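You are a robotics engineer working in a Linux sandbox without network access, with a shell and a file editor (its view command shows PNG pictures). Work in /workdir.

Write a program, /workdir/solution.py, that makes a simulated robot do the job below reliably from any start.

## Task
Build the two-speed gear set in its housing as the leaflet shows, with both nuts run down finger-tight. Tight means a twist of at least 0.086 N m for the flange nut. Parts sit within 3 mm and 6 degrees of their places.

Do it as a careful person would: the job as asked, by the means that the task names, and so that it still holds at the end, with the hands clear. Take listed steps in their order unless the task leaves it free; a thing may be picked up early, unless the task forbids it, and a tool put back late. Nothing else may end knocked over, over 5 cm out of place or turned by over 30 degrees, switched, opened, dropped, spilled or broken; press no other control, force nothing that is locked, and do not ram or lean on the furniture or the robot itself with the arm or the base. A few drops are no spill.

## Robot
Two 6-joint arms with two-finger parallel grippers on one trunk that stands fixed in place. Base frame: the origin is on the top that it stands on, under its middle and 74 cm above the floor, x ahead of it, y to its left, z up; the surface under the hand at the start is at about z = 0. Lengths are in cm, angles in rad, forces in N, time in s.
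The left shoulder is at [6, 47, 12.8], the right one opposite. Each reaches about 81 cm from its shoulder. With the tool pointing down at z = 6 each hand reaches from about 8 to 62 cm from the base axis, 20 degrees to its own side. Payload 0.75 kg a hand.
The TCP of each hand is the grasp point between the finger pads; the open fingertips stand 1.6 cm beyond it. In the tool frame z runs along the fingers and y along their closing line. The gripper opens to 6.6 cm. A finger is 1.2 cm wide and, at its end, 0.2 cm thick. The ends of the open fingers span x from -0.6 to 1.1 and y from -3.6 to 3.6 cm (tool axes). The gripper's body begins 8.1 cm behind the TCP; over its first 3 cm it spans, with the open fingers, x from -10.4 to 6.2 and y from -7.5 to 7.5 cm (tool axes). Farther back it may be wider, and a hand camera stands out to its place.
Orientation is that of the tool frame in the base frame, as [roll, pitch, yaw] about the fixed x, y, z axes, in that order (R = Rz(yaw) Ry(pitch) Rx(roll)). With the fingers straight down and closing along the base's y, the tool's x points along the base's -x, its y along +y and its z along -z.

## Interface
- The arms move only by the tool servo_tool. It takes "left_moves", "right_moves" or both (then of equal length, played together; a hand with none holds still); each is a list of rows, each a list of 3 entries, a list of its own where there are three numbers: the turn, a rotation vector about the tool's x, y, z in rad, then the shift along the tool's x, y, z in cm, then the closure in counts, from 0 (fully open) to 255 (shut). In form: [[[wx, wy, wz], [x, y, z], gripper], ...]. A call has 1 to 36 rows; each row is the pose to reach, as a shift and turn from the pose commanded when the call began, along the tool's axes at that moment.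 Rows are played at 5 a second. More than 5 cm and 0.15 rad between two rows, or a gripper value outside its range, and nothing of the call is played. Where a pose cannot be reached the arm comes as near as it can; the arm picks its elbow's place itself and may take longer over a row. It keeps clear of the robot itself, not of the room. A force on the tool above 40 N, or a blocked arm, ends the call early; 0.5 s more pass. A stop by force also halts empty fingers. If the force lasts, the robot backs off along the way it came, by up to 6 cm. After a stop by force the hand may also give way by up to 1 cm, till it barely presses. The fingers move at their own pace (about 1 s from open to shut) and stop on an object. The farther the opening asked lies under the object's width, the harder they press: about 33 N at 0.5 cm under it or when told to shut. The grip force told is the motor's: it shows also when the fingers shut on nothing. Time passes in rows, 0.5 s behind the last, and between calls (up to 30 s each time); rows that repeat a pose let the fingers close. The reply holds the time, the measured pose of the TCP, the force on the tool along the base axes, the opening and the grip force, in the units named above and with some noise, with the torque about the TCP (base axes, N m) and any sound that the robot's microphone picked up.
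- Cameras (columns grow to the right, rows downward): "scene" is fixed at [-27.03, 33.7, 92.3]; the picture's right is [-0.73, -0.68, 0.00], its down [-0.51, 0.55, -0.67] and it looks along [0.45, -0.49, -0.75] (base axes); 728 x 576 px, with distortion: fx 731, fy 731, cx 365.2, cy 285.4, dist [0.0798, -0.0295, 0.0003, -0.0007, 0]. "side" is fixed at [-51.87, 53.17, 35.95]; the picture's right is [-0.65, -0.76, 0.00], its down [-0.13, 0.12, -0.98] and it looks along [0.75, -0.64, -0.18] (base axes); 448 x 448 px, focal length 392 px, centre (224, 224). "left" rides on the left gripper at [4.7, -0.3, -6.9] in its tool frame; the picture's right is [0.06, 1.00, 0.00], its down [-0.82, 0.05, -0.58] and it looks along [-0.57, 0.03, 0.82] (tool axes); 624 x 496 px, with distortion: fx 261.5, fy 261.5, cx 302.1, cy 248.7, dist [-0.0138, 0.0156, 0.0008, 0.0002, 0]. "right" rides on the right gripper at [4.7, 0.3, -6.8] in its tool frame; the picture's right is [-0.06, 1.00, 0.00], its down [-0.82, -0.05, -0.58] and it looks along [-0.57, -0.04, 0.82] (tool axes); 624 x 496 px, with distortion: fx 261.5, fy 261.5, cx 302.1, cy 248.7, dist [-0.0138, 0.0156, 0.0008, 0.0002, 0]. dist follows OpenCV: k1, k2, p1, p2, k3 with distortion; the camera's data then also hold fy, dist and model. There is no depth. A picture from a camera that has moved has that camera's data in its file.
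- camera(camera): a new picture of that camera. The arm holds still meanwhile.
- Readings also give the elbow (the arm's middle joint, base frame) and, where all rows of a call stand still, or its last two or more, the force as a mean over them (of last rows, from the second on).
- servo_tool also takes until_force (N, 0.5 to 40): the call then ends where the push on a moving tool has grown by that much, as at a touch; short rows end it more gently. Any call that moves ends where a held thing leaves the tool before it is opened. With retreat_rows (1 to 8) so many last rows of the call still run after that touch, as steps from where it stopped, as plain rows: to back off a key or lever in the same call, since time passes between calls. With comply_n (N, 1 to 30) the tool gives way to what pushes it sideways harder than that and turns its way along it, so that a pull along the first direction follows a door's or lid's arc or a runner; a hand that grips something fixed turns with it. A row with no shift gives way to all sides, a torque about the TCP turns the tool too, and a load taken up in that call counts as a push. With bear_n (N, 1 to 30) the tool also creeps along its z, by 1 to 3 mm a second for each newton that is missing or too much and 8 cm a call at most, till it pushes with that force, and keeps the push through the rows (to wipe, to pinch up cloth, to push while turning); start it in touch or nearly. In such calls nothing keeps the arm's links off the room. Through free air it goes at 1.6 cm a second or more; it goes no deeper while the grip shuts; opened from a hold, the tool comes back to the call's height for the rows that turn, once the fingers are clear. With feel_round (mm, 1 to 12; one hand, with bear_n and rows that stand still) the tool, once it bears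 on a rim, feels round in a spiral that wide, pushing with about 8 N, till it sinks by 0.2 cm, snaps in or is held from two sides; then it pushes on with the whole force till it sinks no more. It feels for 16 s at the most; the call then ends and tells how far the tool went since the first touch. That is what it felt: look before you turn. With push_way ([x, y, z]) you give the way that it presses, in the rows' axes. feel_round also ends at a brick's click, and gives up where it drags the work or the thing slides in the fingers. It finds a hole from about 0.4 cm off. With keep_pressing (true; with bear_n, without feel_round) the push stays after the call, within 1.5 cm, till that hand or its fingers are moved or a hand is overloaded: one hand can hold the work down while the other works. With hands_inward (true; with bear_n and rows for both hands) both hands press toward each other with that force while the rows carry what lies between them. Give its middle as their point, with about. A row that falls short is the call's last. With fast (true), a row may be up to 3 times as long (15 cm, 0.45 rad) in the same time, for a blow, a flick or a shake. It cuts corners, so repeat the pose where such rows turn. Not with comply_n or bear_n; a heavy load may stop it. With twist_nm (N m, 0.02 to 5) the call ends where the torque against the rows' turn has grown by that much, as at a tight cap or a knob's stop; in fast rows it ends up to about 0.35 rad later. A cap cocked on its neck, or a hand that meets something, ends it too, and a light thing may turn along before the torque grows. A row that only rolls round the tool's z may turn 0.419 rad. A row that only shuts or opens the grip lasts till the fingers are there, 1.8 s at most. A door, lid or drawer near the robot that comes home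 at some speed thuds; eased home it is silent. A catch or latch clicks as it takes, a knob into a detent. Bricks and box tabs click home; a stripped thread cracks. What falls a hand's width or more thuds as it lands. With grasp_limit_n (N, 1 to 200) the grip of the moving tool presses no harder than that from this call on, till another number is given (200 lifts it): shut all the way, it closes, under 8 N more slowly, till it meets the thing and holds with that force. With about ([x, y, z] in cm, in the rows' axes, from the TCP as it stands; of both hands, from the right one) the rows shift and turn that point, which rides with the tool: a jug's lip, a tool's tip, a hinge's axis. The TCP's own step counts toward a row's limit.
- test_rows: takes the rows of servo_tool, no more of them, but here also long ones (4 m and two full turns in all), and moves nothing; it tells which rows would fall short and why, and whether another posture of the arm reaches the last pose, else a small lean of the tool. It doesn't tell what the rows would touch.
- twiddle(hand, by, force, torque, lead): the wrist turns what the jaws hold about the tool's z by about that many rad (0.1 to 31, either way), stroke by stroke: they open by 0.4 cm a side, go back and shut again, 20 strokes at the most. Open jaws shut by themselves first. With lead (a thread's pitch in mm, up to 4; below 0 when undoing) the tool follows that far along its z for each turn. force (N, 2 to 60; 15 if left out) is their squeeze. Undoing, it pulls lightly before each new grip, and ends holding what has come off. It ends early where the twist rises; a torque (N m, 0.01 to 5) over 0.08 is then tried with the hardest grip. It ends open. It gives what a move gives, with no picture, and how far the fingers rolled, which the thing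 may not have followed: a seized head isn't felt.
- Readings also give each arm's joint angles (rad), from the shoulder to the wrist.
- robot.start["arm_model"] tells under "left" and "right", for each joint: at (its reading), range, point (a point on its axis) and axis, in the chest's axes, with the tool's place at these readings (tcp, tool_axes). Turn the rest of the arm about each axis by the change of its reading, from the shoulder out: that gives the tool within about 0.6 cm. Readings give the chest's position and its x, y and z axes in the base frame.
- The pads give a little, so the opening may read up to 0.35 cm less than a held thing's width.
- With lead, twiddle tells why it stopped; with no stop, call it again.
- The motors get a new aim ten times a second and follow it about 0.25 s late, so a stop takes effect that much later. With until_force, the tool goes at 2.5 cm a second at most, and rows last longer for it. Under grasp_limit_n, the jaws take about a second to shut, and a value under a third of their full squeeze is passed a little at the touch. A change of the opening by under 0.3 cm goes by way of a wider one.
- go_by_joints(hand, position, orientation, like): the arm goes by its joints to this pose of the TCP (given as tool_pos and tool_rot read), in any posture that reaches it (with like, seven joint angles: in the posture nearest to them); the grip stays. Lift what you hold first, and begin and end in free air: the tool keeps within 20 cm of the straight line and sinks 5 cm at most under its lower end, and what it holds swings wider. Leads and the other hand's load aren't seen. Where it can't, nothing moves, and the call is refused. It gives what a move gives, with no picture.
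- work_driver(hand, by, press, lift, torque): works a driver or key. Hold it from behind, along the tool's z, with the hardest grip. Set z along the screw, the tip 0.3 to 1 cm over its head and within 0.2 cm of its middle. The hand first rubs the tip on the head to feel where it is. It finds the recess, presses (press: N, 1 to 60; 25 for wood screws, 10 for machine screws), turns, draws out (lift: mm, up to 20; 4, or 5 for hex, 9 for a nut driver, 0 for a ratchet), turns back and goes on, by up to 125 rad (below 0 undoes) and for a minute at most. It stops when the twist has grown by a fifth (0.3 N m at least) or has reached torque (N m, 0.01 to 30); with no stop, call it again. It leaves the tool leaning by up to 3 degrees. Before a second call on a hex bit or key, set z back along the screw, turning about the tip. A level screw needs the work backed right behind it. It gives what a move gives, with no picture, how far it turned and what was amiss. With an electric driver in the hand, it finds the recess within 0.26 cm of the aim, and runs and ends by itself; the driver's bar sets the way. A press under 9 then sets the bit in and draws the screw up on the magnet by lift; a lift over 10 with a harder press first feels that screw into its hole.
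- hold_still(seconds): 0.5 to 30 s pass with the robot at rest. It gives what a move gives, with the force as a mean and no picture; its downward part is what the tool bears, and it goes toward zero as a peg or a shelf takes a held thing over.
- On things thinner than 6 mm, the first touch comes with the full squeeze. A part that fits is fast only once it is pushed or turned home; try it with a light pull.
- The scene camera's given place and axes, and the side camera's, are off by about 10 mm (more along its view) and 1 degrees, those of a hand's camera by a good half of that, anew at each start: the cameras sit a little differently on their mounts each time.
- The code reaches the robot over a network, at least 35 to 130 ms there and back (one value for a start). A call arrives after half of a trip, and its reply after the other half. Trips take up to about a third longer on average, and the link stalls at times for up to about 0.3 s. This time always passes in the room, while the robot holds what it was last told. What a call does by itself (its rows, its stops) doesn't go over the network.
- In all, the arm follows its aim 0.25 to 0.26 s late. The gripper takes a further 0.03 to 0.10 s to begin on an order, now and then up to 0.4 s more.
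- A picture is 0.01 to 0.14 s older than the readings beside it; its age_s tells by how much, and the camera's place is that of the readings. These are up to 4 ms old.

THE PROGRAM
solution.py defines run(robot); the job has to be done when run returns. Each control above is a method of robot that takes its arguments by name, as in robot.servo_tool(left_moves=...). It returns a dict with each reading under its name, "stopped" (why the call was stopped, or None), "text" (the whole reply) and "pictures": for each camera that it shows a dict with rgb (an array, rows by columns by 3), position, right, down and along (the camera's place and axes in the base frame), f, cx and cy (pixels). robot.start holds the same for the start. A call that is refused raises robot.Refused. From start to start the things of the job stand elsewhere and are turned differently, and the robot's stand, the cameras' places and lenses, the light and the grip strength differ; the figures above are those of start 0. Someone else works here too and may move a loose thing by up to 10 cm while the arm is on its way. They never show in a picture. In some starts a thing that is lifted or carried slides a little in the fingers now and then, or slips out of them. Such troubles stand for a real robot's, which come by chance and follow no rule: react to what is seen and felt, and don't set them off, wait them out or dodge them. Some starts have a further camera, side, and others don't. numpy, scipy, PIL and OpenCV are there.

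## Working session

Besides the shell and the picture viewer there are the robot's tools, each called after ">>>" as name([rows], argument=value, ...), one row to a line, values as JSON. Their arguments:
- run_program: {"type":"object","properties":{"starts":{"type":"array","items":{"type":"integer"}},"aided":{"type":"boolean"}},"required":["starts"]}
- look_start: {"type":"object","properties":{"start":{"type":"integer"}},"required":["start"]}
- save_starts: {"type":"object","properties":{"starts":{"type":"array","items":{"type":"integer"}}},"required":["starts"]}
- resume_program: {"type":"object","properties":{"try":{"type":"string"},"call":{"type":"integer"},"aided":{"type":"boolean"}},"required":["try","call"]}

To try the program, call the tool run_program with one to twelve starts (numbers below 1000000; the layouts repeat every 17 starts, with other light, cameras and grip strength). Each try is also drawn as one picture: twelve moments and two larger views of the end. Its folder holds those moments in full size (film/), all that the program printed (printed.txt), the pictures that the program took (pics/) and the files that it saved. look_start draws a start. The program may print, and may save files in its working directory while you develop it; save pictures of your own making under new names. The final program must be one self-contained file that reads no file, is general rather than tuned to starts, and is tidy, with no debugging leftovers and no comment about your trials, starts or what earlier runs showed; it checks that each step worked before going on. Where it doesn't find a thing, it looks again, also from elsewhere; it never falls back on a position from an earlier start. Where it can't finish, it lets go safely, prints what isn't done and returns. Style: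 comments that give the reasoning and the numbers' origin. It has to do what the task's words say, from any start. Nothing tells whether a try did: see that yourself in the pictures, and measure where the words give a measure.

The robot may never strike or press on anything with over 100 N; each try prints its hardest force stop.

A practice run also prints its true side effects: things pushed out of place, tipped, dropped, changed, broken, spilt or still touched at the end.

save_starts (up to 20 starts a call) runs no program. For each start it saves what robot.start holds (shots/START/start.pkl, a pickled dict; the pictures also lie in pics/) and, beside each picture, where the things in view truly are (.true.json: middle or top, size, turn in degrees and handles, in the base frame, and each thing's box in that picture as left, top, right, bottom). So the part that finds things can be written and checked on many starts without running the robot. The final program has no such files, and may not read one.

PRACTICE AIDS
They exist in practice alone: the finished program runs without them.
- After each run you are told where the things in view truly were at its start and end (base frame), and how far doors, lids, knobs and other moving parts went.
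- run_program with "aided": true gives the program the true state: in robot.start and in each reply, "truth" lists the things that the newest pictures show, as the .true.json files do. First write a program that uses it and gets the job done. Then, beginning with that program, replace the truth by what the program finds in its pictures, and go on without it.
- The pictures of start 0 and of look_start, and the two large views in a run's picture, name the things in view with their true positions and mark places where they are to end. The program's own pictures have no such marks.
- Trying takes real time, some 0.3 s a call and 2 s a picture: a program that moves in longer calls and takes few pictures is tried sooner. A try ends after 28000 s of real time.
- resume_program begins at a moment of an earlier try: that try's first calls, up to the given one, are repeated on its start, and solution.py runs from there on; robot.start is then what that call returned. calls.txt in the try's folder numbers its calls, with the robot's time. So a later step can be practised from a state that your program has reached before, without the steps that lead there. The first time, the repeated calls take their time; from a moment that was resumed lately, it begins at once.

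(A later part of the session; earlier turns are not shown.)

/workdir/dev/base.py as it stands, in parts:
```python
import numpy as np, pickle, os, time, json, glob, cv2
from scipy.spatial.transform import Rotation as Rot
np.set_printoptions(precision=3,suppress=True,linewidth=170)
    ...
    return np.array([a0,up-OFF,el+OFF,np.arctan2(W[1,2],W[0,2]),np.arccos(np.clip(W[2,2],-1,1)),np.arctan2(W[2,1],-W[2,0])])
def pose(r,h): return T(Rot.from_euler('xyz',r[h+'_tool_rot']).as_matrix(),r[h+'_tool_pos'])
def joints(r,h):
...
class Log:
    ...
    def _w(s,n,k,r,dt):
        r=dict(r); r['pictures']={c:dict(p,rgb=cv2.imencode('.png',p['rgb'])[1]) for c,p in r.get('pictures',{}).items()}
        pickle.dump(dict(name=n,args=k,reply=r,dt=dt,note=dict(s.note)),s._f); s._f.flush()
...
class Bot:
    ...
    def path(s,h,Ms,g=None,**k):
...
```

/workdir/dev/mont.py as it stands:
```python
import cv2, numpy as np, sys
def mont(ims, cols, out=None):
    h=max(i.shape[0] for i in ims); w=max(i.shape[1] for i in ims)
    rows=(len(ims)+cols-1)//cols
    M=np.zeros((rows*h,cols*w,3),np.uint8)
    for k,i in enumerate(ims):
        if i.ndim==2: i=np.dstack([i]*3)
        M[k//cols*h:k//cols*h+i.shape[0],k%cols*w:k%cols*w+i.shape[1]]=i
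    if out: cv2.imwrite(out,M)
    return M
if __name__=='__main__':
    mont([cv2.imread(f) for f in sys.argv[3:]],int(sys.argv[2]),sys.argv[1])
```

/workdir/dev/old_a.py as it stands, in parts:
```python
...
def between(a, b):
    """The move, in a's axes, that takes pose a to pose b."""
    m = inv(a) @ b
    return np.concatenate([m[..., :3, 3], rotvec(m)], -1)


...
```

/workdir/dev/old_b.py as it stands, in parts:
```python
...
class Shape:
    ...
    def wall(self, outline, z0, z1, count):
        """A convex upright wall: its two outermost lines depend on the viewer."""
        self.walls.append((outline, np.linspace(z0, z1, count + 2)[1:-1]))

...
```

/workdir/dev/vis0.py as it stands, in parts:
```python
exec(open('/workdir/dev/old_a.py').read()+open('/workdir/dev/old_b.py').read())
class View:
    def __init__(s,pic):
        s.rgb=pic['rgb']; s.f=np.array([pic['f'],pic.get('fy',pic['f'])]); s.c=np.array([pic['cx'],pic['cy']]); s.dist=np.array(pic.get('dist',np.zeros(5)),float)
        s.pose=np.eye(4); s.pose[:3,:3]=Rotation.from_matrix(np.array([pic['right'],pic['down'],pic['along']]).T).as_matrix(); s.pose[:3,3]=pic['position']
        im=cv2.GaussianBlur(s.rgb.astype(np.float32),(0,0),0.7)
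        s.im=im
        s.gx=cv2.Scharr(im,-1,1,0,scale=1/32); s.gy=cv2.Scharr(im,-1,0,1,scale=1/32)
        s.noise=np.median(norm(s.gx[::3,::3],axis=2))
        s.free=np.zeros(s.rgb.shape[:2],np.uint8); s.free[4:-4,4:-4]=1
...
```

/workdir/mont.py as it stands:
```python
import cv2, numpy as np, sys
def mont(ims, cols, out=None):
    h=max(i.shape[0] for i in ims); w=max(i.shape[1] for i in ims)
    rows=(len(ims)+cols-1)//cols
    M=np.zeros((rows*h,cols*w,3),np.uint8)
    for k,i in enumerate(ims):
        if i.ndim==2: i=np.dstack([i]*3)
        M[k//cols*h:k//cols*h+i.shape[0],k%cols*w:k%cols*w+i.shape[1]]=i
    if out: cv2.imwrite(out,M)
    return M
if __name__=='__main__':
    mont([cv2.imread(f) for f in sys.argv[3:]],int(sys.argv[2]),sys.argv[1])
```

View /workdir/v/a.png

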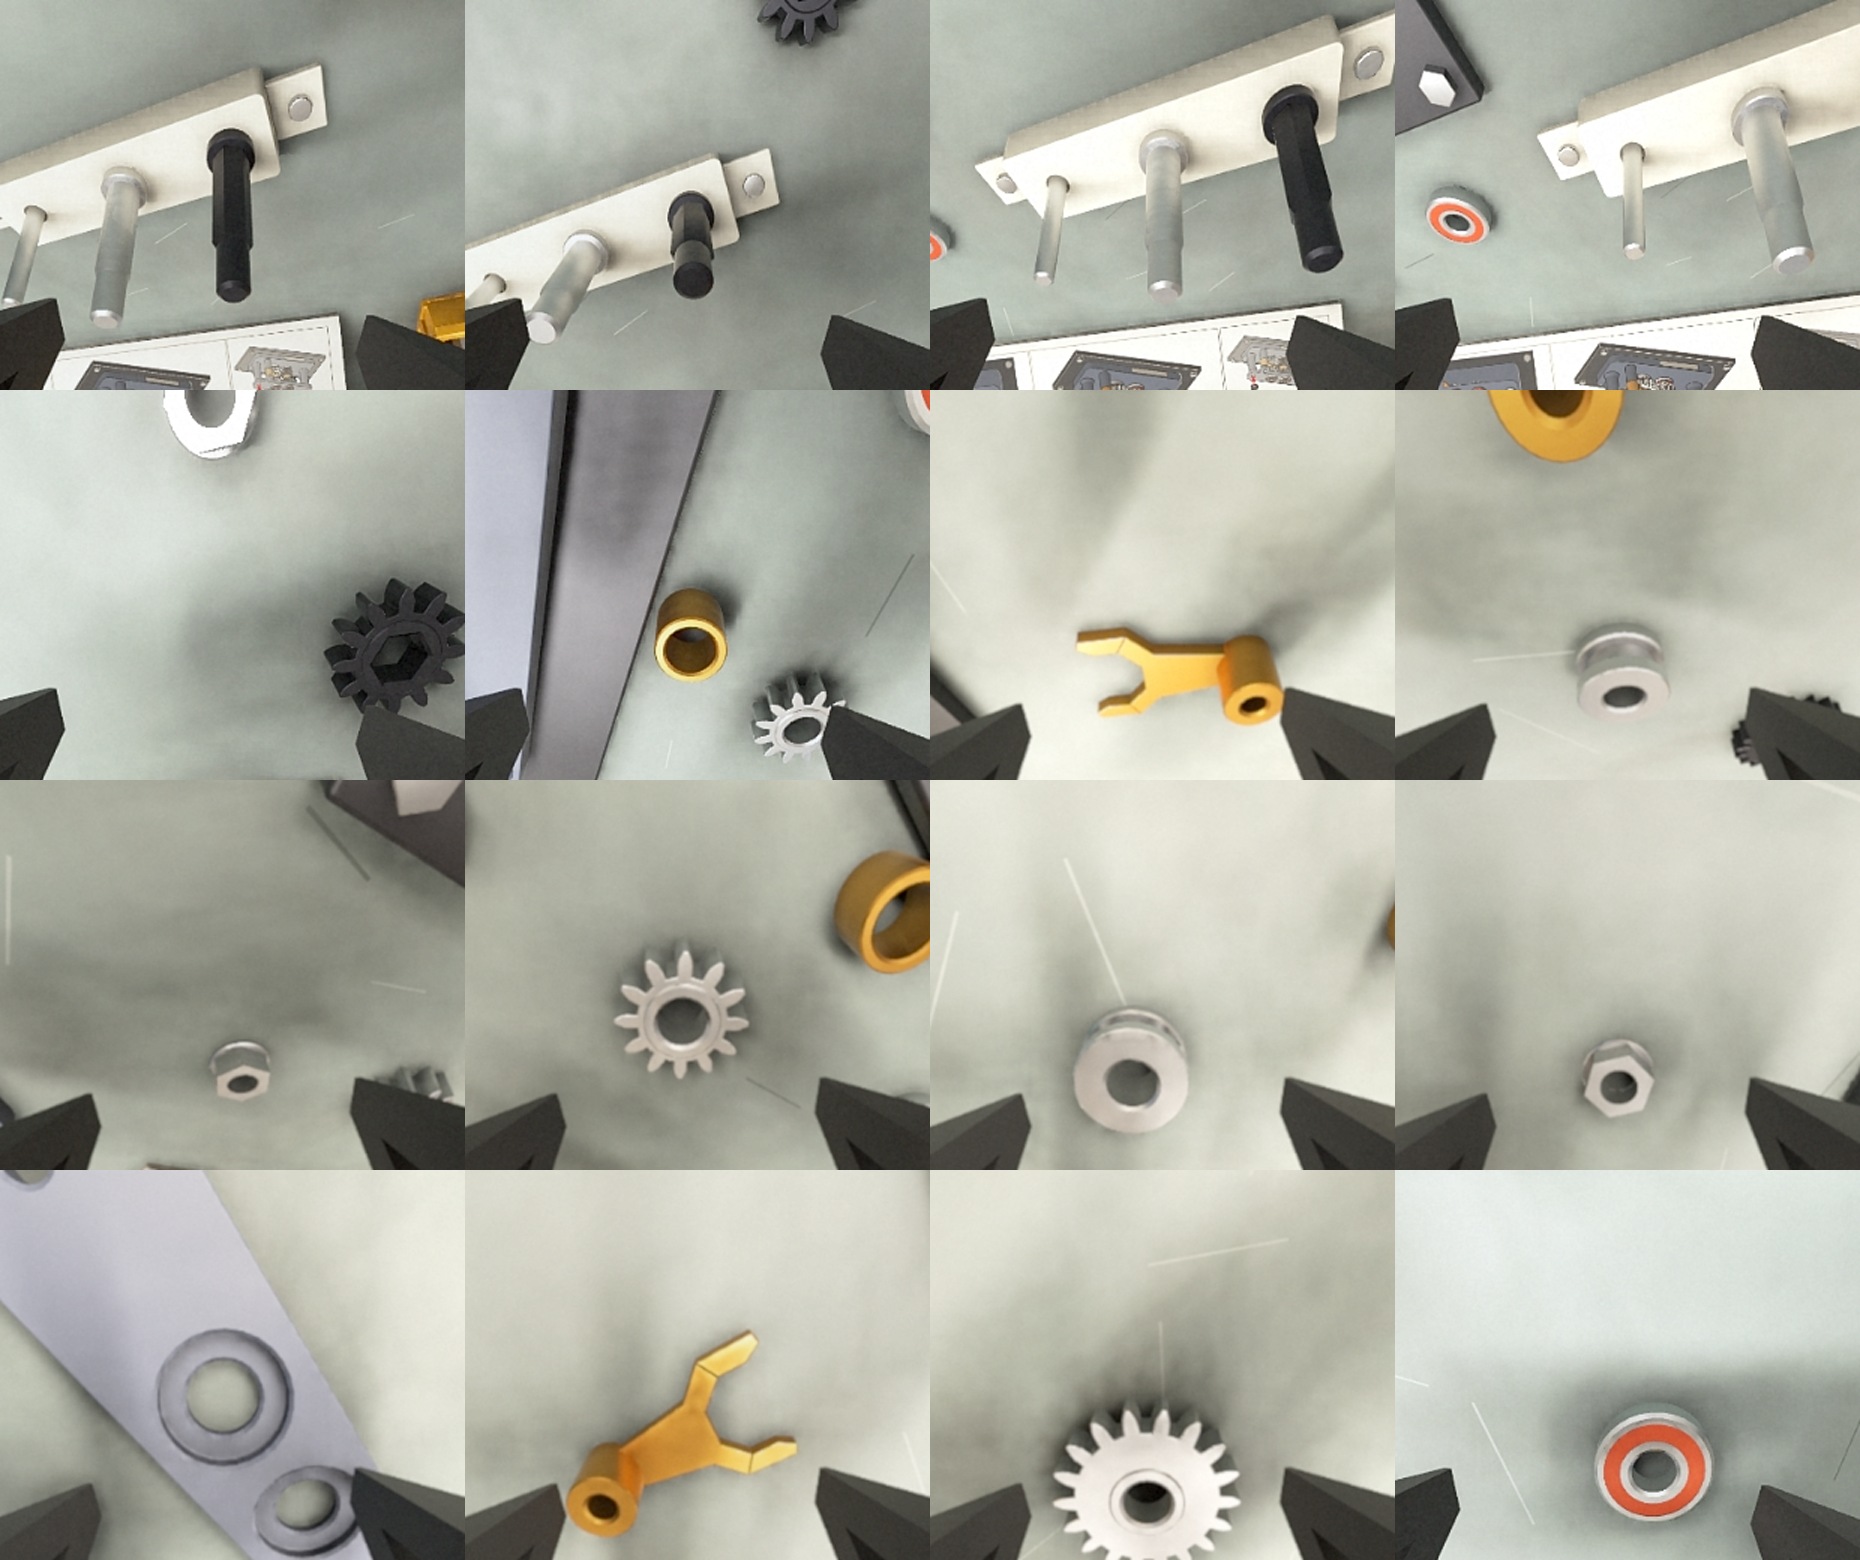

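```bash
cd /workdir && cat > src/a_geom.py <<'E'
import itertools
from collections import namedtuple

import cv2
import numpy as np
from scipy.spatial.transform import Rotation

# ---------------------------------------------------------------------------
# Poses: 4 x 4 matrices (or stacks of them), in cm and rad
# ---------------------------------------------------------------------------

norm, inv, PI = np.linalg.norm, np.linalg.inv, np.pi
X, Y, Z = range(3)
UP = np.array([0.0, 0.0, 1.0])


class Trouble(Exception):
    """A step did not work out; the message says what was seen."""


def shift(x=0.0, y=0.0, z=0.0):
    m = np.eye(4)
    m[:3, 3] = x, y, z
    return m


def about(axis, angle):
    i, j = (axis + 1) % 3, (axis + 2) % 3
    m = np.zeros(np.shape(angle) + (4, 4)) + np.eye(4)
    m[..., i, i] = m[..., j, j] = np.cos(angle)
    m[..., j, i], m[..., i, j] = np.sin(angle), -np.sin(angle)
    return m


def turn(vector):
    m = np.eye(4)
    m[:3, :3] = cv2.Rodrigues(np.array(vector, float))[0]
    return m


def step(six):
    """The move [shift, rotation vector] as a pose."""
    return shift(*six[:3]) @ turn(six[3:])


def between(a, b):
    """The move, in a's axes, that takes pose a to pose b."""
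    m = inv(a) @ b
    turns = Rotation.from_matrix(m[..., :3, :3].reshape(-1, 3, 3)).as_rotvec()
    return np.concatenate([m[..., :3, 3], turns.reshape(m.shape[:-2] + (3,))], -1)


def restate(pose):
    """The matrix that rewrites a small move of the outer frame in the axes of pose."""
    back = pose[:3, :3].T
    return np.block([[back, back @ np.cross(np.eye(3), pose[:3, 3]).T], [np.zeros((3, 3)), back]])


def carry(pose, points):
    turned = np.asarray(points, float) @ np.swapaxes(pose[..., :3, :3], -1, -2)
    return turned + (pose[:3, 3] if pose.ndim == 2 else pose[..., None, :3, 3])


def yaw_of(pose):
    return np.arctan2(pose[1, 0] - pose[0, 1], pose[0, 0] + pose[1, 1])


def tilt_of(pose):
    return np.arccos(np.clip(pose[2, 2], -1, 1))


def apart(a, b):
    """Distance between two poses as seen from above."""
    return norm(a[:2, 3] - b[:2, 3])


def wrap(angle, period=2 * PI):
    return (angle + period / 2) % period - period / 2


def unit(v):
    return v / np.maximum(norm(v, axis=-1, keepdims=True), 1e-9)


def doubt(side, height, tilt, yaw, pivot=0.0):
    """Covariance of a pose from standard deviations; it tilts about the height pivot."""
    to_foot = restate(shift(z=-pivot))
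    return to_foot @ np.diag(np.square([side, side, height, tilt, tilt, yaw])) @ to_foot.T


E
cat > src/b_shape.py <<'E'
# ---------------------------------------------------------------------------
# Shapes: every part is a stack of flat outlines drawn out along its z
# ---------------------------------------------------------------------------

def circle(radius, x=0.0, y=0.0, corners=48):
    a = (np.arange(corners) + 0.5) * 2 * PI / corners
    return np.c_[x + radius * np.cos(a), y + radius * np.sin(a)]


def hexagon(flats, x=0.0, y=0.0):
    """A flat faces along x."""
    return circle(flats / np.sqrt(3), x, y, 6)


def box(x0, x1, y0, y1, radius=0.01):
    a = np.linspace(0, PI / 2, 7)
    middles = [(x1 - radius, y1 - radius), (x0 + radius, y1 - radius),
               (x0 + radius, y0 + radius), (x1 - radius, y0 + radius)]
    return np.vstack([m + radius * np.c_[np.cos(a + k * PI / 2), np.sin(a + k * PI / 2)]
                      for k, m in enumerate(middles)])


def along(outline, count):
    """Evenly spread points of a closed outline, and its directions there."""
    sides = np.roll(outline, -1, 0) - outline
    ends = np.r_[0, np.cumsum(norm(sides, axis=1))]
    at = (np.arange(count) + 0.5) * ends[-1] / count
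    i = np.searchsorted(ends, at) - 1
    return outline[i] + unit(sides[i]) * (at - ends[i])[:, None], unit(sides[i])


class Slab:
    """An outline with holes, between two heights."""
    CELL = 0.025

    def __init__(self, outline, z0, z1, holes=()):
        self.outline = outline
        self.low, self.high = np.r_[outline.min(0), z0], np.r_[outline.max(0), z1]
        size = (self.high - self.low)[:2]
        self.filled = np.zeros((size[::-1] / self.CELL).astype(int) + 2, np.uint8)
        for line, value in [(outline, 1)] + [(hole, 0) for hole in holes]:
            cells = np.rint((line - self.low[:2]) / self.CELL).astype(np.int32)
            cv2.fillPoly(self.filled, [cells], value)
        # As an obstacle it is a box, its corners rounded to give the area of its hull.
        hull = cv2.contourArea(cv2.convexHull(outline.astype(np.float32)))
        self.corner = min(np.sqrt(max(size.prod() - hull, 0) / (4 - PI)), size.min() / 2)

    def blocks(self, points, eye):
        ray = eye - points
        ray[ray == 0] = 1e-9
        a, b = (self.low - points) / ray, (self.high - points) / ray
        # The first millimetre of a ray is left out, or edges would hide themselves.
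        enter = np.maximum(np.minimum(a, b).max(1), 0.1 / norm(ray, axis=1))
        leave = np.minimum(np.maximum(a, b).min(1), 1)
        hit = enter < leave
        if hit.any():
            t = np.linspace(enter[hit], leave[hit], 12)[..., None]
            cells = np.rint((points[hit] + t * ray[hit] - self.low) / self.CELL).astype(int)
            hit[hit] = self.filled[cells[..., 1], cells[..., 0]].any(0)
        return hit

    def distance(self, points):
        """Everything under the slab counts as solid too."""
        out = np.maximum(self.low - points, points - self.high)[..., :2] + self.corner
        side = norm(np.maximum(out, 0), axis=-1) + np.minimum(out.max(-1), 0) - self.corner
        return np.maximum(side, points[..., 2] - self.high[2])


NEAR, FAR, ROUND = 1, -1, 0


class Shape:
    """Slabs, and those edges of them that show in a picture. The origin is at the foot.

    face: the height at which most edges lie; fold: how often it repeats in a turn (0: round).
    """

    def __init__(self, face=0.0, fold=1):
        self.face, self.fold = face, fold
        self.slabs, self.walls = [], []
        self.points, self.ways, self.sides = np.zeros((0, 3)), np.zeros((0, 3)), np.zeros(0)
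        self.radius = self.height = 0.0

    def slab(self, outline, z0, z1, *holes):
        self.slabs.append(Slab(outline, z0, z1, holes))
        self.radius = max(self.radius, norm(outline, axis=1).max())
        self.height = max(self.height, z1)

    def edge(self, points, ways, side=ROUND):
        self.points = np.vstack([self.points, points])
        self.ways = np.vstack([self.ways, np.broadcast_to(ways, points.shape)])
        self.sides = np.r_[self.sides, np.full(len(points), side)]

    def line(self, a, b, count):
        self.edge(np.linspace(a, b, count + 4)[2:-2], unit(np.subtract(b, a)))

    def rim(self, outline, z, count, side=ROUND, keep=None):
        """A level edge with the material on its left; side tells which half shows well."""
        points, ways = along(outline, count)
        kept = keep(*points.T) if keep else slice(None)
        self.edge(np.insert(points[kept], 2, z, 1), np.insert(ways[kept], 2, 0, 1), side)

    def wall(self, outline, z0, z1, count):
        """A convex upright wall: its two outermost lines depend on the viewer."""
        self.walls.append((outline, np.linspace(z0, z1, count + 2)[1:-1]))

    def edges(self, eye):
        """Points and directions of the edges that show from eye."""
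        outs = np.cross(self.ways, UP)
        facing = ((eye - self.points) * outs).sum(1) * self.sides >= 0
        points, ways, outs = [self.points[facing]], [self.ways[facing]], [outs[facing]]
        for outline, heights in self.walls:
            rays = (outline - eye[:2]) @ [1, 1j]
            bearing = np.angle(rays * rays.mean().conjugate())
            for i in (bearing.argmin(), bearing.argmax()) if np.ptp(bearing) < 2 else ():
                repeat = np.ones((len(heights), 1))
                points.append(np.c_[repeat * outline[i], heights])
                ways.append(repeat * UP)
                outs.append(repeat * np.r_[unit(outline[i] - outline.mean(0)), 0])
        points, ways = np.vstack(points), np.vstack(ways)
        shown = ~self.hides(points + 0.05 * np.vstack(outs), eye)
        return points[shown], ways[shown]

    def hides(self, points, eye):
        hidden = np.zeros(len(points), bool)
        for slab in self.slabs:
            hidden |= slab.blocks(points, eye)
        return hidden


E
cat > src/c_parts.py <<'E'
# ---------------------------------------------------------------------------
# The parts. All sizes are measured in close pictures of the hand cameras.
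# ---------------------------------------------------------------------------

# Axes of the gear set in the housing, whose x runs from the input to the output shaft.
INPUT, OUTPUT, RAIL_AT = (-2.07, 0.0), (2.07, 0.0), (5.48, -3.41)
STUDS = (-7.8, 0.0), (7.8, 0.0)
DECK, BOSS_TOP, PILLAR_TOP, STUD_TOP = 2.6, 5.75, 8.78, 10.72


def housing_shape():
    s = Shape(face=1.18)
    base, block = box(-12.5, 12.5, -6.6, 6.6), box(-9.6, 9.6, -4.98, 3.6, 1.19)
    s.slab(base * 0.995, 0, 1.18)
    s.rim(base, 1.18, 160, FAR)
    s.rim(base, 0.31, 160, NEAR)
    s.slab(block, 1.18, DECK)
    s.rim(block, DECK, 140)
    for at in itertools.product((-11.5, 11.5), (-5.54, 5.54)):
        s.slab(hexagon(0.92, *at), 1.18, 1.69)
        s.rim(hexagon(0.92, *at), 1.69, 12, FAR)
        s.rim(hexagon(0.92, *at), 1.18, 12, NEAR)
    for at in (INPUT, OUTPUT):
        s.rim(circle(1.69, *at), DECK, 36)
    for at in STUDS:
        pillar, stud = circle(1.05, *at), circle(0.48, *at)
        s.slab(box(at[0] - 0.3, at[0] + 0.3, 0, 2.6), DECK, 4.6)
        s.slab(circle(1.35, *at), DECK, 5.0)
        s.slab(pillar, DECK, PILLAR_TOP)
        s.rim(pillar, PILLAR_TOP, 24)
        s.wall(pillar, 6.3, PILLAR_TOP, 6)
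        s.slab(stud, PILLAR_TOP, STUD_TOP)
        s.rim(stud, PILLAR_TOP, 16, NEAR)
        s.wall(stud, PILLAR_TOP, STUD_TOP, 8)
        s.rim(circle(0.41, *at), STUD_TOP, 16, FAR)
    boss = circle(0.97, *RAIL_AT)
    s.slab(boss, DECK, BOSS_TOP)
    s.rim(boss, BOSS_TOP, 24)
    s.wall(boss, DECK, BOSS_TOP, 6)
    s.rim(circle(0.42, *RAIL_AT), BOSS_TOP, 16)
    return s


def rack_shape():
    s = Shape(face=1.8, fold=2)
    block, ears = box(-1.8, 1.8, -6.8, 6.8, 0.3), box(-1.2, 1.2, -9, 9)
    s.slab(block, 0, 1.8)
    s.rim(block, 1.8, 100)
    s.slab(ears, 0, 0.3)
    s.rim(ears, 0.3, 120, keep=lambda x, y: abs(y) > 7)
    return s


def bearing_shape():
    s = Shape(face=1.0, fold=0)
    s.slab(circle(1.6), 0, 0.95, circle(0.6))
    s.rim(circle(1.6), 0.93, 48, FAR)
    s.rim(circle(1.6), 0.07, 32, NEAR)
    s.rim(circle(1.36), 1.0, 48)
    s.rim(circle(0.92), 1.0, 36)
    s.rim(circle(0.6)[::-1], 0.92, 24)
    return s


def gear_shape(teeth, root, tip, bore):
    s = Shape(face=1.3, fold=6)
    flank = np.array([(root, 0.2), ((root + tip) / 2, 0.19), (tip, 0.07)])
    tooth = np.r_[flank * [1, -1], flank[::-1]] @ [1, 1j]
    ring = np.outer(np.exp(2j * PI * np.arange(teeth) / teeth), tooth).ravel()
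    outline = np.c_[ring.real, ring.imag]
    s.slab(outline, 0.1, 1.3, bore)
    s.slab(circle(1.1), 0, 1.4, bore * 1.1)
    s.rim(outline, 1.3, 9 * teeth)
    s.rim(outline, 0.1, 9 * teeth, NEAR)
    s.rim(bore[::-1], 1.32, 30)
    return s


def sleeve_shape():
    s = Shape(face=2.0, fold=0)
    s.slab(circle(1.1), 0, 2, circle(0.85))
    s.rim(circle(1.1), 1.98, 48)
    s.rim(circle(0.85)[::-1], 1.98, 36)
    s.rim(circle(1.1), 0.03, 48, NEAR)
    s.wall(circle(1.1), 0, 2, 8)
    return s


def collar_shape():
    s = Shape(face=2.0, fold=0)
    for radius, z0, z1 in (1.6, 0, 0.7), (1.2, 0.7, 1.3), (1.6, 1.3, 2):
        s.slab(circle(radius), z0, z1, circle(0.71))
    s.rim(circle(1.6), 1.97, 60)
    s.rim(circle(0.71)[::-1], 1.95, 36)
    s.rim(circle(1.6), 0.03, 40, NEAR)
    return s


def nut_shape():
    s = Shape(face=1.0, fold=6)
    s.slab(circle(1.04), 0, 0.2, circle(0.53))
    s.slab(hexagon(1.745), 0, 1, circle(0.53))
    s.rim(hexagon(1.745), 0.98, 48)
    s.rim(circle(0.53)[::-1], 0.97, 30)
    s.rim(circle(1.04), 0.05, 30, NEAR)
    return s


def shaft_shape(body, fold):
    s = Shape(face=8.2, fold=fold)
    journal, shoulder = circle(0.58), circle(0.98)
    for outline, z0, z1 in (journal, 0, 8.2), (shoulder, 0.9, 1.3), (body, 1.3, 6.05):
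        s.slab(outline, z0, z1)
    s.rim(shoulder, 0.92, 40, NEAR)
    s.rim(shoulder, 1.28, 40, FAR)
    s.wall(body, 1.3, 6.05, 16)
    s.wall(journal, 6.05, 8.05, 8)
    s.rim(journal, 8.05, 28, FAR)
    s.rim(circle(0.43), 8.2, 20, NEAR)
    return s


def rail_shape():
    s = Shape(face=6.8, fold=0)
    s.slab(circle(0.39), 0, 6.8)
    s.wall(circle(0.39), 0.1, 6.7, 26)
    s.rim(circle(0.39), 0.1, 16, NEAR)
    s.rim(circle(0.39), 6.72, 24, FAR)
    s.rim(circle(0.3), 6.8, 20, NEAR)
    return s


def fork_shape():
    """The origin is under the boss, and the prongs point along -x."""
    s = Shape(face=0.52)
    half = np.array([(-0.6, 0.68), (-3.1, 1.02), (-4.01, 1.85), (-5.58, 1.85), (-5.58, 1.5),
                     (-5.13, 1.28), (-4.31, 1.28), (-3.57, 0.55)])
    blade, boss = np.r_[half, half[::-1] * [1, -1]], circle(0.99)
    s.slab(blade, 0, 0.52)
    s.rim(blade, 0.52, 130, FAR, keep=lambda x, y: x < -0.9)
    s.rim(blade, 0.02, 130, NEAR, keep=lambda x, y: x < -0.9)
    s.slab(boss, 0, 2.4, circle(0.43))
    s.rim(boss, 2.38, 36, FAR)
    s.rim(boss, 0.02, 36, NEAR, keep=lambda x, y: x > -0.6)
    s.wall(boss, 0.5, 2.4, 8)
    s.rim(circle(0.43)[::-1], 2.33, 20)
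    return s


def plate_shape():
    s = Shape(face=1.0)
    bar, tab = box(-9.2, 9.2, -2.3, 2.3, 1.2), box(4.28, 6.68, -4.6, -1.4, 0.8)
    holes = [circle(0.53, *at) for at in STUDS] + [circle(0.47, *RAIL_AT)]
    pockets = [circle(1.62, *at) for at in (INPUT, OUTPUT)]
    bores = [circle(0.9, *at) for at in (INPUT, OUTPUT)]
    s.slab(bar, 0, 0.6, *holes, *bores)
    s.slab(bar, 0.6, 1, *holes, *pockets)
    s.slab(tab, 0, 1, *holes)
    for z, side in (1.0, FAR), (0.0, NEAR):
        s.rim(bar, z, 150, side, keep=lambda x, y: (y > 0) | (abs(x - 5.48) > 1.3))
        s.rim(tab, z, 40, side, keep=lambda x, y: y < -2.4)
    for hole in holes:
        s.rim(hole[::-1], 0.93, 20)
    for pocket, bore in zip(pockets, bores):
        s.rim(pocket[::-1], 0.93, 36, FAR)
        s.rim(bore[::-1], 0.6, 24, FAR)
        s.rim(bore[::-1], 0.0, 24, NEAR)
    return s


HOUSING, RACK, BEARING, SLEEVE = housing_shape(), rack_shape(), bearing_shape(), sleeve_shape()
COLLAR, NUT, RAIL, FORK, PLATE = (collar_shape(), nut_shape(), rail_shape(), fork_shape(),
                                  plate_shape())
INPUT_SHAFT, OUTPUT_SHAFT = shaft_shape(hexagon(1.36), 6), shaft_shape(circle(0.685), 0)
SMALL_DRIVE, SMALL_DRIVEN, LARGE_DRIVE, LARGE_DRIVEN = (
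    gear_shape(*size, bore) for size in ((12, 1.26, 1.88), (18, 2.08, 2.71))
    for bore in (hexagon(1.42), circle(0.72)))


class Thing:
    def __init__(self, shape, pose):
        self.shape, self.pose = shape, pose

    def distance(self, points):
        local = carry(inv(self.pose), points)
        return np.min([slab.distance(local) for slab in self.shape.slabs], 0)


E
cat > src/d_view.py <<'E'
# ---------------------------------------------------------------------------
# Pictures: a shape is found by laying its edges over the edges of the picture
# ---------------------------------------------------------------------------

# share: the part of the edges in view that were found; count: how many were in view;
# weight: the inverse covariance that the picture alone gives the pose.
Fit = namedtuple("Fit", "pose share count weight")


def sample(image, pixels, how=cv2.INTER_LINEAR):
    return cv2.remap(image, pixels.astype(np.float32), None, how)


class View:
    """A picture, the pose of its camera, and the known things that may hide others."""

    def __init__(self, picture, things=()):
        self.focal = np.array([picture["f"], picture.get("fy", picture["f"])])
        self.centre = np.array([picture["cx"], picture["cy"]])
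        self.lens = np.array(picture.get("dist", np.zeros(5)), float)
        self.pose = shift(*picture["position"])
        axes = np.array([picture["right"], picture["down"], picture["along"]]).T
        self.pose[:3, :3] = Rotation.from_matrix(axes).as_matrix()
        self.things = list(things)
        self.image = cv2.GaussianBlur(np.asarray(picture["rgb"], np.float32), (0, 0), 0.7)
        self.slope_x = cv2.Scharr(self.image, -1, 1, 0, scale=1 / 32)
        self.slope_y = cv2.Scharr(self.image, -1, 0, 1, scale=1 / 32)
        self.grain = np.median(norm(self.slope_x[::3, ::3], axis=2))
        self.free = np.zeros(self.image.shape[:2], np.uint8)
        self.free[4:-4, 4:-4] = 1

    def pixels(self, points):
        seen = carry(inv(self.pose), points)
        depth = np.maximum(seen[..., 2], 0.3)
        x, y = np.clip(seen[..., 0] / depth, -20, 20), np.clip(seen[..., 1] / depth, -20, 20)
        k1, k2, p1, p2, k3 = self.lens
        r = np.minimum(x * x + y * y, 3)
        bend = 1 + r * (k1 + r * (k2 + r * k3))
        bent = np.stack([x * bend + 2 * p1 * x * y + p2 * (r + 2 * x * x),
                         y * bend + 2 * p2 * x * y + p1 * (r + 2 * y * y)], -1)
        return bent * self.focal + self.centre

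    def cover(self, corners, margin=4):
        """Leave out what lies behind the convex body with these corners."""
        hull = cv2.convexHull(np.rint(self.pixels(corners)).astype(np.int32))
        cv2.fillConvexPoly(self.free, hull, 0)
        cv2.polylines(self.free, [hull], True, 0, 2 * margin)

    def shows(self, points, but=None):
        """Which points are in sight; the thing of shape and pose `but` hides none."""
        if not len(points):
            return np.zeros(0, bool)
        shown = sample(self.free, self.pixels(points)[None], cv2.INTER_NEAREST)[0] > 0
        for thing in self.things:
            if not (but and thing.shape is but[0] and apart(thing.pose, but[1]) < 2):
                local = inv(thing.pose)
                shown[shown] = ~thing.shape.hides(carry(local, points[shown]),
                                                  (local @ self.pose)[:3, 3])
        return shown

    def edges(self, shape, pose):
        points, ways = shape.edges((inv(pose) @ self.pose)[:3, 3])
        shown = self.shows(carry(pose, points), (shape, pose))
        return points[shown], ways[shown]

    def project(self, pose, points, ways):
        """Pixels of edge points, the normals there, and how far moves of pose shift them."""
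        pixels = self.pixels(carry(pose, points))
        tangents = unit(self.pixels(carry(pose, points + 0.02 * ways)) - pixels)
        normals = np.c_[tangents[:, 1], -tangents[:, 0]]
        relative = inv(self.pose) @ pose
        seen = carry(relative, points)
        pull = normals * self.focal / seen[:, 2:]
        pull = np.c_[pull, -(pull * seen[:, :2]).sum(1) / seen[:, 2]] @ relative[:3, :3]
        return pixels, normals, np.c_[pull, np.cross(points, pull)]

    def slopes(self, pixels, normals):
        """Colour change across and along each edge, for a row of pixels to each normal."""
        gx = sample(self.slope_x, pixels, cv2.INTER_CUBIC)
        gy = sample(self.slope_y, pixels, cv2.INTER_CUBIC)
        nx, ny = normals[:, 0, None, None], normals[:, 1, None, None]
        return norm(gx * nx + gy * ny, axis=2), norm(gy * nx - gx * ny, axis=2)

    def match(self, pixels, normals, reach):
        """How far off the likeliest edge lies along each normal, and how much it counts."""
        offsets = np.arange(-reach - 1, reach + 1.01, 0.5)
        across, lengthwise = self.slopes(pixels[:, None] + normals[:, None] * offsets[:, None],
                                         normals)
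        inner = across[:, 1:-1]
        peak = ((inner >= across[:, :-2]) & (inner > across[:, 2:])
                & (inner > 1.5 * lengthwise[:, 1:-1]) & (inner > 3 * self.grain + 0.5))
        merit = peak * np.sqrt(inner) * np.exp(-(offsets[1:-1] / reach) ** 2)
        row, best = np.arange(len(pixels)), merit.argmax(1) + 1
        before, top, after = (across[row, best + k] for k in (-1, 0, 1))
        summit = 0.25 * (after - before) / np.maximum(2 * top - before - after, 1e-6)
        found = peak.any(1)
        return found * (offsets[best] + summit), found * top / (top + 8 * self.grain + 3)

    def fit(self, shape, pose, spread, reaches=(5, 3, 2, 1.5), expected=None):
        """Robust least squares from pose on; expected and spread are what is known before."""
        expected = pose if expected is None else expected
        prior = inv(spread)
        for reach in reaches:
            points, ways = self.edges(shape, pose)
            if len(points) < 8:
                return Fit(expected, 0.0, 0, np.zeros((6, 6)))
            pixels, normals, moves = self.project(pose, points, ways)
            gaps, trust = self.match(pixels, normals, reach)
            change = np.zeros(6)
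            for _ in range(4):
                # An edge is good to half a pixel; those that disagree fade out.
                weights = trust / 0.5 ** 2 / (1 + ((gaps - moves @ change) * 4 / reach) ** 2)
                weight = moves.T @ (moves * weights[:, None])
                pull = moves.T @ (weights * gaps) + prior @ between(pose, expected)
                change = np.linalg.solve(weight + prior, pull)
            pose = pose @ step(change)
        share = np.mean((trust > 0) & (abs(gaps - moves @ change) < 1))
        return Fit(pose, share, len(points), weight)

    def slide(self, shape, pose, reach):
        """Move the shape by up to reach pixels to where it lies best: (merit, pose)."""
        points, ways = self.edges(shape, pose)
        if len(points) < 8:
            return 0.0, pose
        every = len(points) // 120 + 1
        pixels, normals, _ = self.project(pose, points[::every], ways[::every])
        row = np.arange(-reach, reach + 1, 2.0)
        offsets = np.stack(np.meshgrid(row, row), -1).reshape(-1, 2)
        across, lengthwise = self.slopes(pixels[:, None] + offsets, normals)
        merit = (np.maximum(across - lengthwise, 0) / (across + 8)).mean(0)
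        ray = carry(inv(self.pose) @ pose, points.mean(0))
        moved = ray / ray[2] + np.r_[offsets[merit.argmax()] / self.focal, 0]
        swing = turn(np.cross(unit(ray), unit(moved)))
        return merit.max(), self.pose @ swing @ inv(self.pose) @ pose

    def hunt(self, shape, pose, spread, tries, reach):
        """A fit from afar: it starts from the best of many poses drawn from the spread."""
        draws = np.random.default_rng(0).multivariate_normal(np.zeros(6), spread, tries)
        draws[0] = 0
        starts = sorted((self.slide(shape, pose @ step(draw), reach) for draw in draws),
                        key=lambda start: -start[0])
        fits = [self.fit(shape, start, spread, (8, 6, 4, 3, 2, 1.5), pose)
                for _, start in starts[:4]]
        return max(fits, key=lambda fit: fit.share)


class Plan:
    """A picture redrawn as seen from above, true for things at one height."""

    def __init__(self, view, middle, reach, height, cell):
        self.view, self.cell, self.height = view, cell, height
        row = np.arange(-reach, reach, cell)
        self.corner = np.asarray(middle[:2]) + row[0]
        x, y = np.meshgrid(middle[0] + row, middle[1] + row)
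        pixels = view.pixels(np.dstack([x, y, np.full_like(x, height)]))
        blur = 0.4 * cell * view.focal[0] / norm(view.pose[:3, 3] - [*middle[:2], height])
        image = sample(cv2.GaussianBlur(view.image, (0, 0), blur), pixels)
        gx, gy = (cv2.Scharr(image, -1, *order, scale=1 / 32) for order in ((1, 0), (0, 1)))
        # Doubling the angle of the slope makes dark-on-light and light-on-dark alike.
        field = np.dstack([(gx * gx - gy * gy).sum(2), 2 * (gx * gy).sum(2)])
        free = sample(view.free, pixels, cv2.INTER_NEAREST)
        field *= (free / ((gx * gx + gy * gy).sum(2) + (3 * view.grain + 3) ** 2))[..., None]
        self.field = field

    def find(self, shape, count, yaws=None):
        """The best few places of an upright shape: (merit, pose)."""
        level = abs(shape.points[:, 2] - shape.face) < 0.15
        points, ways = (a[level, :2] @ [1, 1j] for a in (shape.points, shape.ways))
        half = int(abs(points).max() / self.cell) + 2
        if yaws is None:
            period = 2 * PI / shape.fold if shape.fold else 1e-3
            yaws = np.linspace(0, period, int(period * half / 1.5) + 1, endpoint=False)
        best, turned = np.zeros((2,) + self.field.shape[:2], np.float32)
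        padded = np.pad(self.field, ((half, half), (half, half), (0, 0)))
        for yaw in yaws:
            at, doubled = points * np.exp(1j * yaw) / self.cell, -(ways * np.exp(1j * yaw)) ** 2
            stamp = np.zeros((2 * half + 1, 2 * half + 1, 2), np.float32)
            cells = tuple(np.rint([at.imag + half, at.real + half]).astype(int))
            np.add.at(stamp, cells, np.c_[doubled.real, doubled.imag] / len(points))
            merit = cv2.matchTemplate(padded, stamp, cv2.TM_CCORR)
            turned[merit > best] = yaw
            best = np.maximum(best, merit)
        found = []
        for _ in range(count):
            _, merit, _, (i, j) = cv2.minMaxLoc(best)
            place = shift(*self.corner + self.cell * np.array([i, j]), self.height - shape.face)
            found.append((merit, place @ about(Z, turned[j, i])))
            cv2.circle(best, (i, j), half // 2, 0, -1)
        return found


E
cat > src/e_arm.py <<'E'
# ---------------------------------------------------------------------------
# The arms
# ---------------------------------------------------------------------------

# From the task's text and robot.start["arm_model"]: waist, shoulder, elbow and a wrist of
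# three joints whose axes meet. The upper arm is cranked against the shoulder's zero.
SHOULDERS = {"left": np.array([6, 47, 12.8]), "right": np.array([6, -47, 12.8])}
UPPER_ARM, FOREARM, HAND, CRANK = 30.585, 30.0, 19.975, 0.19595
JOINT_AXES = Z, Y, Y, Z, Y, Z
DOWN = about(Y, PI)
# Joint ranges less a margin; elbow and wrist also keep away from their straight postures.
LOWEST = np.array([-2.9, -1.6, 0.55, -2.9, 0.3, -2.9])
HIGHEST = np.array([2.9, 1.15, 2.95, 2.9, 2.1, 2.9])
# A joint stops short of its aim by its friction (rad) and yields to gravity (rad per N m).
FRICTION = np.array([5, 10, 10, 3, 4, 8]) * 1e-3
YIELD = np.array([0, 2.4, 2.5, 2.5, 2.5, 0]) * 1e-3
# Play behind the motors, which no reading shows (rad).
PLAY = np.array([1, 1, 1.5, 3, 3, 4]) * 1e-3
# The end of a finger in the tool frame, from the task's text and the hand's own pictures.
FULL_OPEN, TIP_X, TIP_Z = 6.6, 0.2, 1.7


def links(side, joints):
    """The frames of the six joints and of the tool."""
    angles = joints + [0, CRANK, -CRANK, 0, 0, 0]
    frame, frames = shift(*SHOULDERS[side]), []
    for j, length in enumerate((0, UPPER_ARM, FOREARM, 0, 0, HAND)):
        frames.append(frame @ about(JOINT_AXES[j], angles[..., j]))
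        frame = frames[-1] @ shift(z=length)
    return frames + [frame]


def posture(side, tool):
    """Joint angles for a tool pose, elbow up; out of reach the elbow comes out straight."""
    wrist = tool[..., :3, 3] - HAND * tool[..., :3, 2] - SHOULDERS[side]
    span = np.clip(norm(wrist, axis=-1), 1, UPPER_ARM + FOREARM - 1e-6)
    waist = np.arctan2(wrist[..., 1], wrist[..., 0])
    shoulder = (np.arctan2(norm(wrist[..., :2], axis=-1), wrist[..., 2])
                - np.arccos((UPPER_ARM ** 2 + span ** 2 - FOREARM ** 2) / (2 * UPPER_ARM * span)))
    elbow = np.arccos((span ** 2 - UPPER_ARM ** 2 - FOREARM ** 2) / (2 * UPPER_ARM * FOREARM))
    rest = about(Y, -shoulder - elbow) @ about(Z, -waist) @ tool
    return np.stack([waist, shoulder - CRANK, elbow + CRANK,
                     np.arctan2(rest[..., 1, 2], rest[..., 0, 2]),
                     np.arccos(np.clip(rest[..., 2, 2], -1, 1)),
                     np.arctan2(rest[..., 2, 1], -rest[..., 2, 0])], -1)


def gravity(side, joints):
    """Torque of the arm's weight on each joint (N m), for rough masses of its three limbs."""
    frames = links(side, joints)
    torques = np.zeros(np.shape(joints))
    for k, kg, middle in (1, 0.93, [-1.2, 0, 20.7]), (2, 0.85, [0, 0, 18.2]), (5, 0.9, [-0.8, 0, 10]):
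        for j in range(k + 1):
            lever = (frames[k] @ [*middle, 1])[..., :3] - frames[j][..., :3, 3]
            twist = np.cross(lever, -0.0981 * kg * UP)
            torques[..., j] += (twist * frames[j][..., :3, JOINT_AXES[j]]).sum(-1)
    return torques


def finger_edges():
    """The outline of the open fingers as their own camera sees it."""
    s = Shape()
    for side in (-1, 1):
        y = side * FULL_OPEN / 2
        s.line([-0.157, y, TIP_Z], [0.834, y, TIP_Z], 10)
        s.line([-0.157, y, TIP_Z], [-1.243, y + side * 0.306, TIP_Z - 3], 20)
        s.line([0.834, y + side * 0.182, TIP_Z], [1.236, y + side * 1.062, TIP_Z - 2], 20)
    return s


def finger_corners(opening, side, backs):
    """The corners of a finger's cross-sections, so far back from its tip."""
    return np.array([(x, side * (opening / 2 + y), TIP_Z - back) for back in backs
                     for x in (-0.16 - 0.36 * back, 0.83 + 0.2 * back + 0.25 * max(back - 3, 0))
                     for y in (0.1 * back, 0.18 + 0.44 * back - 0.15 * max(back - 3, 0))])


class Arm:
    """One arm. It is told true poses and makes up for what its readings get wrong."""

    # Expected size of the joints' zero errors, their bending per N m, and the camera's seat.
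    TRIM_SPREAD = np.r_[[0.04] * 6, 1e-6, 0.002, 0.002, 0.01, 0.01, 0.01, [0.5] * 3, [0.01] * 3]

    def __init__(self, robot, side):
        self.robot, self.side = robot, side
        self.trim = np.zeros(18)
        self.sightings = []
        self.slack = np.eye(4)
        self.drag = np.zeros(6)
        self.opening = FULL_OPEN
        self.read(robot.hold_still(seconds=0.5))
        self.aim = self.joints + self.lag(self.joints)
        view = View(robot.camera(camera=side)["pictures"][side])
        self.told_mount = inv(links(side, self.joints)[-1]) @ view.pose
        self.fingers = None

    def read(self, reply):
        tool = shift(*reply[self.side + "_tool_pos"])
        tool[:3, :3] = Rotation.from_euler("xyz", reply[self.side + "_tool_rot"]).as_matrix()
        self.joints = posture(self.side, tool)
        self.width = reply[self.side + "_grip_width"]

    def true_tool(self, joints, trim):
        bent = joints + trim[..., :6] + trim[..., 6:12] * gravity(self.side, joints)
        return links(self.side, bent)[-1]

    @property
    def tool(self):
        return self.true_tool(self.joints, self.trim) @ self.slack

    @property
    def mount(self):
        return self.told_mount @ step(self.trim[12:])

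    def joints_for(self, tool):
        """The readings at which the tool is truly at that pose."""
        joints = posture(self.side, tool @ inv(self.slack)) - self.trim[:6]
        return joints - self.trim[6:12] * gravity(self.side, joints)

    def margin(self, tool):
        """How far (rad) the joints stay inside their ranges at that pose."""
        joints = self.joints_for(tool)
        return np.minimum(joints - LOWEST, HIGHEST - joints).min(-1)

    def spread(self, pose, play=PLAY):
        """Covariance that loose joints give the apparent pose of a thing at rest."""
        frames = links(self.side, self.joints)
        moves = np.array([restate(inv(frames[j]) @ pose)[:, 3 + JOINT_AXES[j]] * play[j]
                          for j in range(6)])
        return moves.T @ moves + doubt(0.02, 0.02, 0.001, 0.001)

    def lag(self, joints):
        return FRICTION * self.drag - YIELD * gravity(self.side, joints)

    def play(self, aims, **options):
        """Send joint aims as rows, and tell whether they were all played."""
        closure = round(255 * np.clip(1 - self.opening / FULL_OPEN, 0, 1))
        for first in range(0, len(aims), 20):
            some = np.array(aims[first:first + 20])
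            moves = between(links(self.side, self.aim)[-1], links(self.side, some)[-1])
            rows = [[move[3:].tolist(), move[:3].tolist(), closure] for move in moves]
            reply = self.robot.servo_tool(**{self.side + "_moves": rows}, **options)
            self.read(reply)
            self.aim = some[-1]
            if reply["stopped"] or "out of reach" in reply["text"]:
                self.aim = self.joints + self.lag(self.joints)
                return False
        return True

    def line(self, start, end, pace):
        """Poses on the straight way, eased at both ends; pace is the longest row in cm."""
        # The hand must spin the way that its last joint allows, not the shortest way.
        change = posture(self.side, end) - posture(self.side, start)
        spin = change[5] - change[0]
        move = between(start, end @ about(Z, -spin))
        rows = max(norm(move[:3]) / pace, (norm(move[3:]) + abs(spin)) / 0.115)
        lengths = np.ones(int(rows) + 2)
        lengths[[0, -1]] = 0.5
        return [start @ step(move * part) @ about(Z, spin * part)
                for part in np.cumsum(lengths) / lengths.sum()]

    def move(self, *poses, pace=3.5, touching=False, rest=0):
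        """Go through the poses, each joint aimed ahead by its friction and its sag."""
        way = [pose for start, end in zip((self.tool,) + poses, poses)
               for pose in self.line(start, end, pace)]
        aims, last = [], self.joints
        for joints in self.joints_for(np.array(way)):
            self.drag = np.clip(self.drag + (joints - last) / 0.0007, -1, 1)
            aims.append(joints + self.lag(joints))
            last = joints
        played = self.play(aims + aims[-1:] * rest)
        if not touching:
            # Rows are relative to an aim that cannot be read; in free air the lag betrays it.
            self.aim += 0.7 * (self.joints + self.lag(self.joints) - self.aim)
        return played

    def grip(self, opening):
        self.opening = opening
        self.play([self.aim])

    def look(self, things=()):
        view = View(self.robot.camera(camera=self.side)["pictures"][self.side], things)
        self.joints = posture(self.side, view.pose @ inv(self.told_mount))
        view.pose = self.tool @ self.mount
        if self.fingers is None and self.width > FULL_OPEN - 0.05:
            self.find_fingers(view)
        for side, backs in itertools.product((-1, 1), ((0, 3), (3, 7))):
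            view.cover(carry(self.tool, finger_corners(self.width, side, backs)))
        return view

    def find_fingers(self, view):
        """The fingertips in the picture tell how the camera sits on the hand."""
        to_tool = restate(inv(self.mount))
        spread = to_tool @ np.diag(self.TRIM_SPREAD[12:] ** 2) @ to_tool.T
        fit = view.hunt(finger_edges(), self.tool, spread, 16, 40)
        if fit.share > 0.8:
            self.fingers = inv(view.pose) @ fit.pose, fit.weight
            self.trim[12:] = between(self.told_mount, inv(fit.pose) @ view.pose)
            view.pose = self.tool @ self.mount

    def note(self, view, fit):
        """Keep a sighting of the housing for the calibration."""
        weight = inv(self.spread(fit.pose) + inv(fit.weight + 1e-3 * np.eye(6)))
        self.sightings.append((self.joints, inv(view.pose) @ fit.pose, np.linalg.cholesky(weight)))

    def misfit(self, trim, housing):
        """Weighted disagreement of the sightings with a trim and a housing pose."""
        errors = [trim / self.TRIM_SPREAD]
        mount = self.told_mount @ step(trim[12:])
        if self.fingers:
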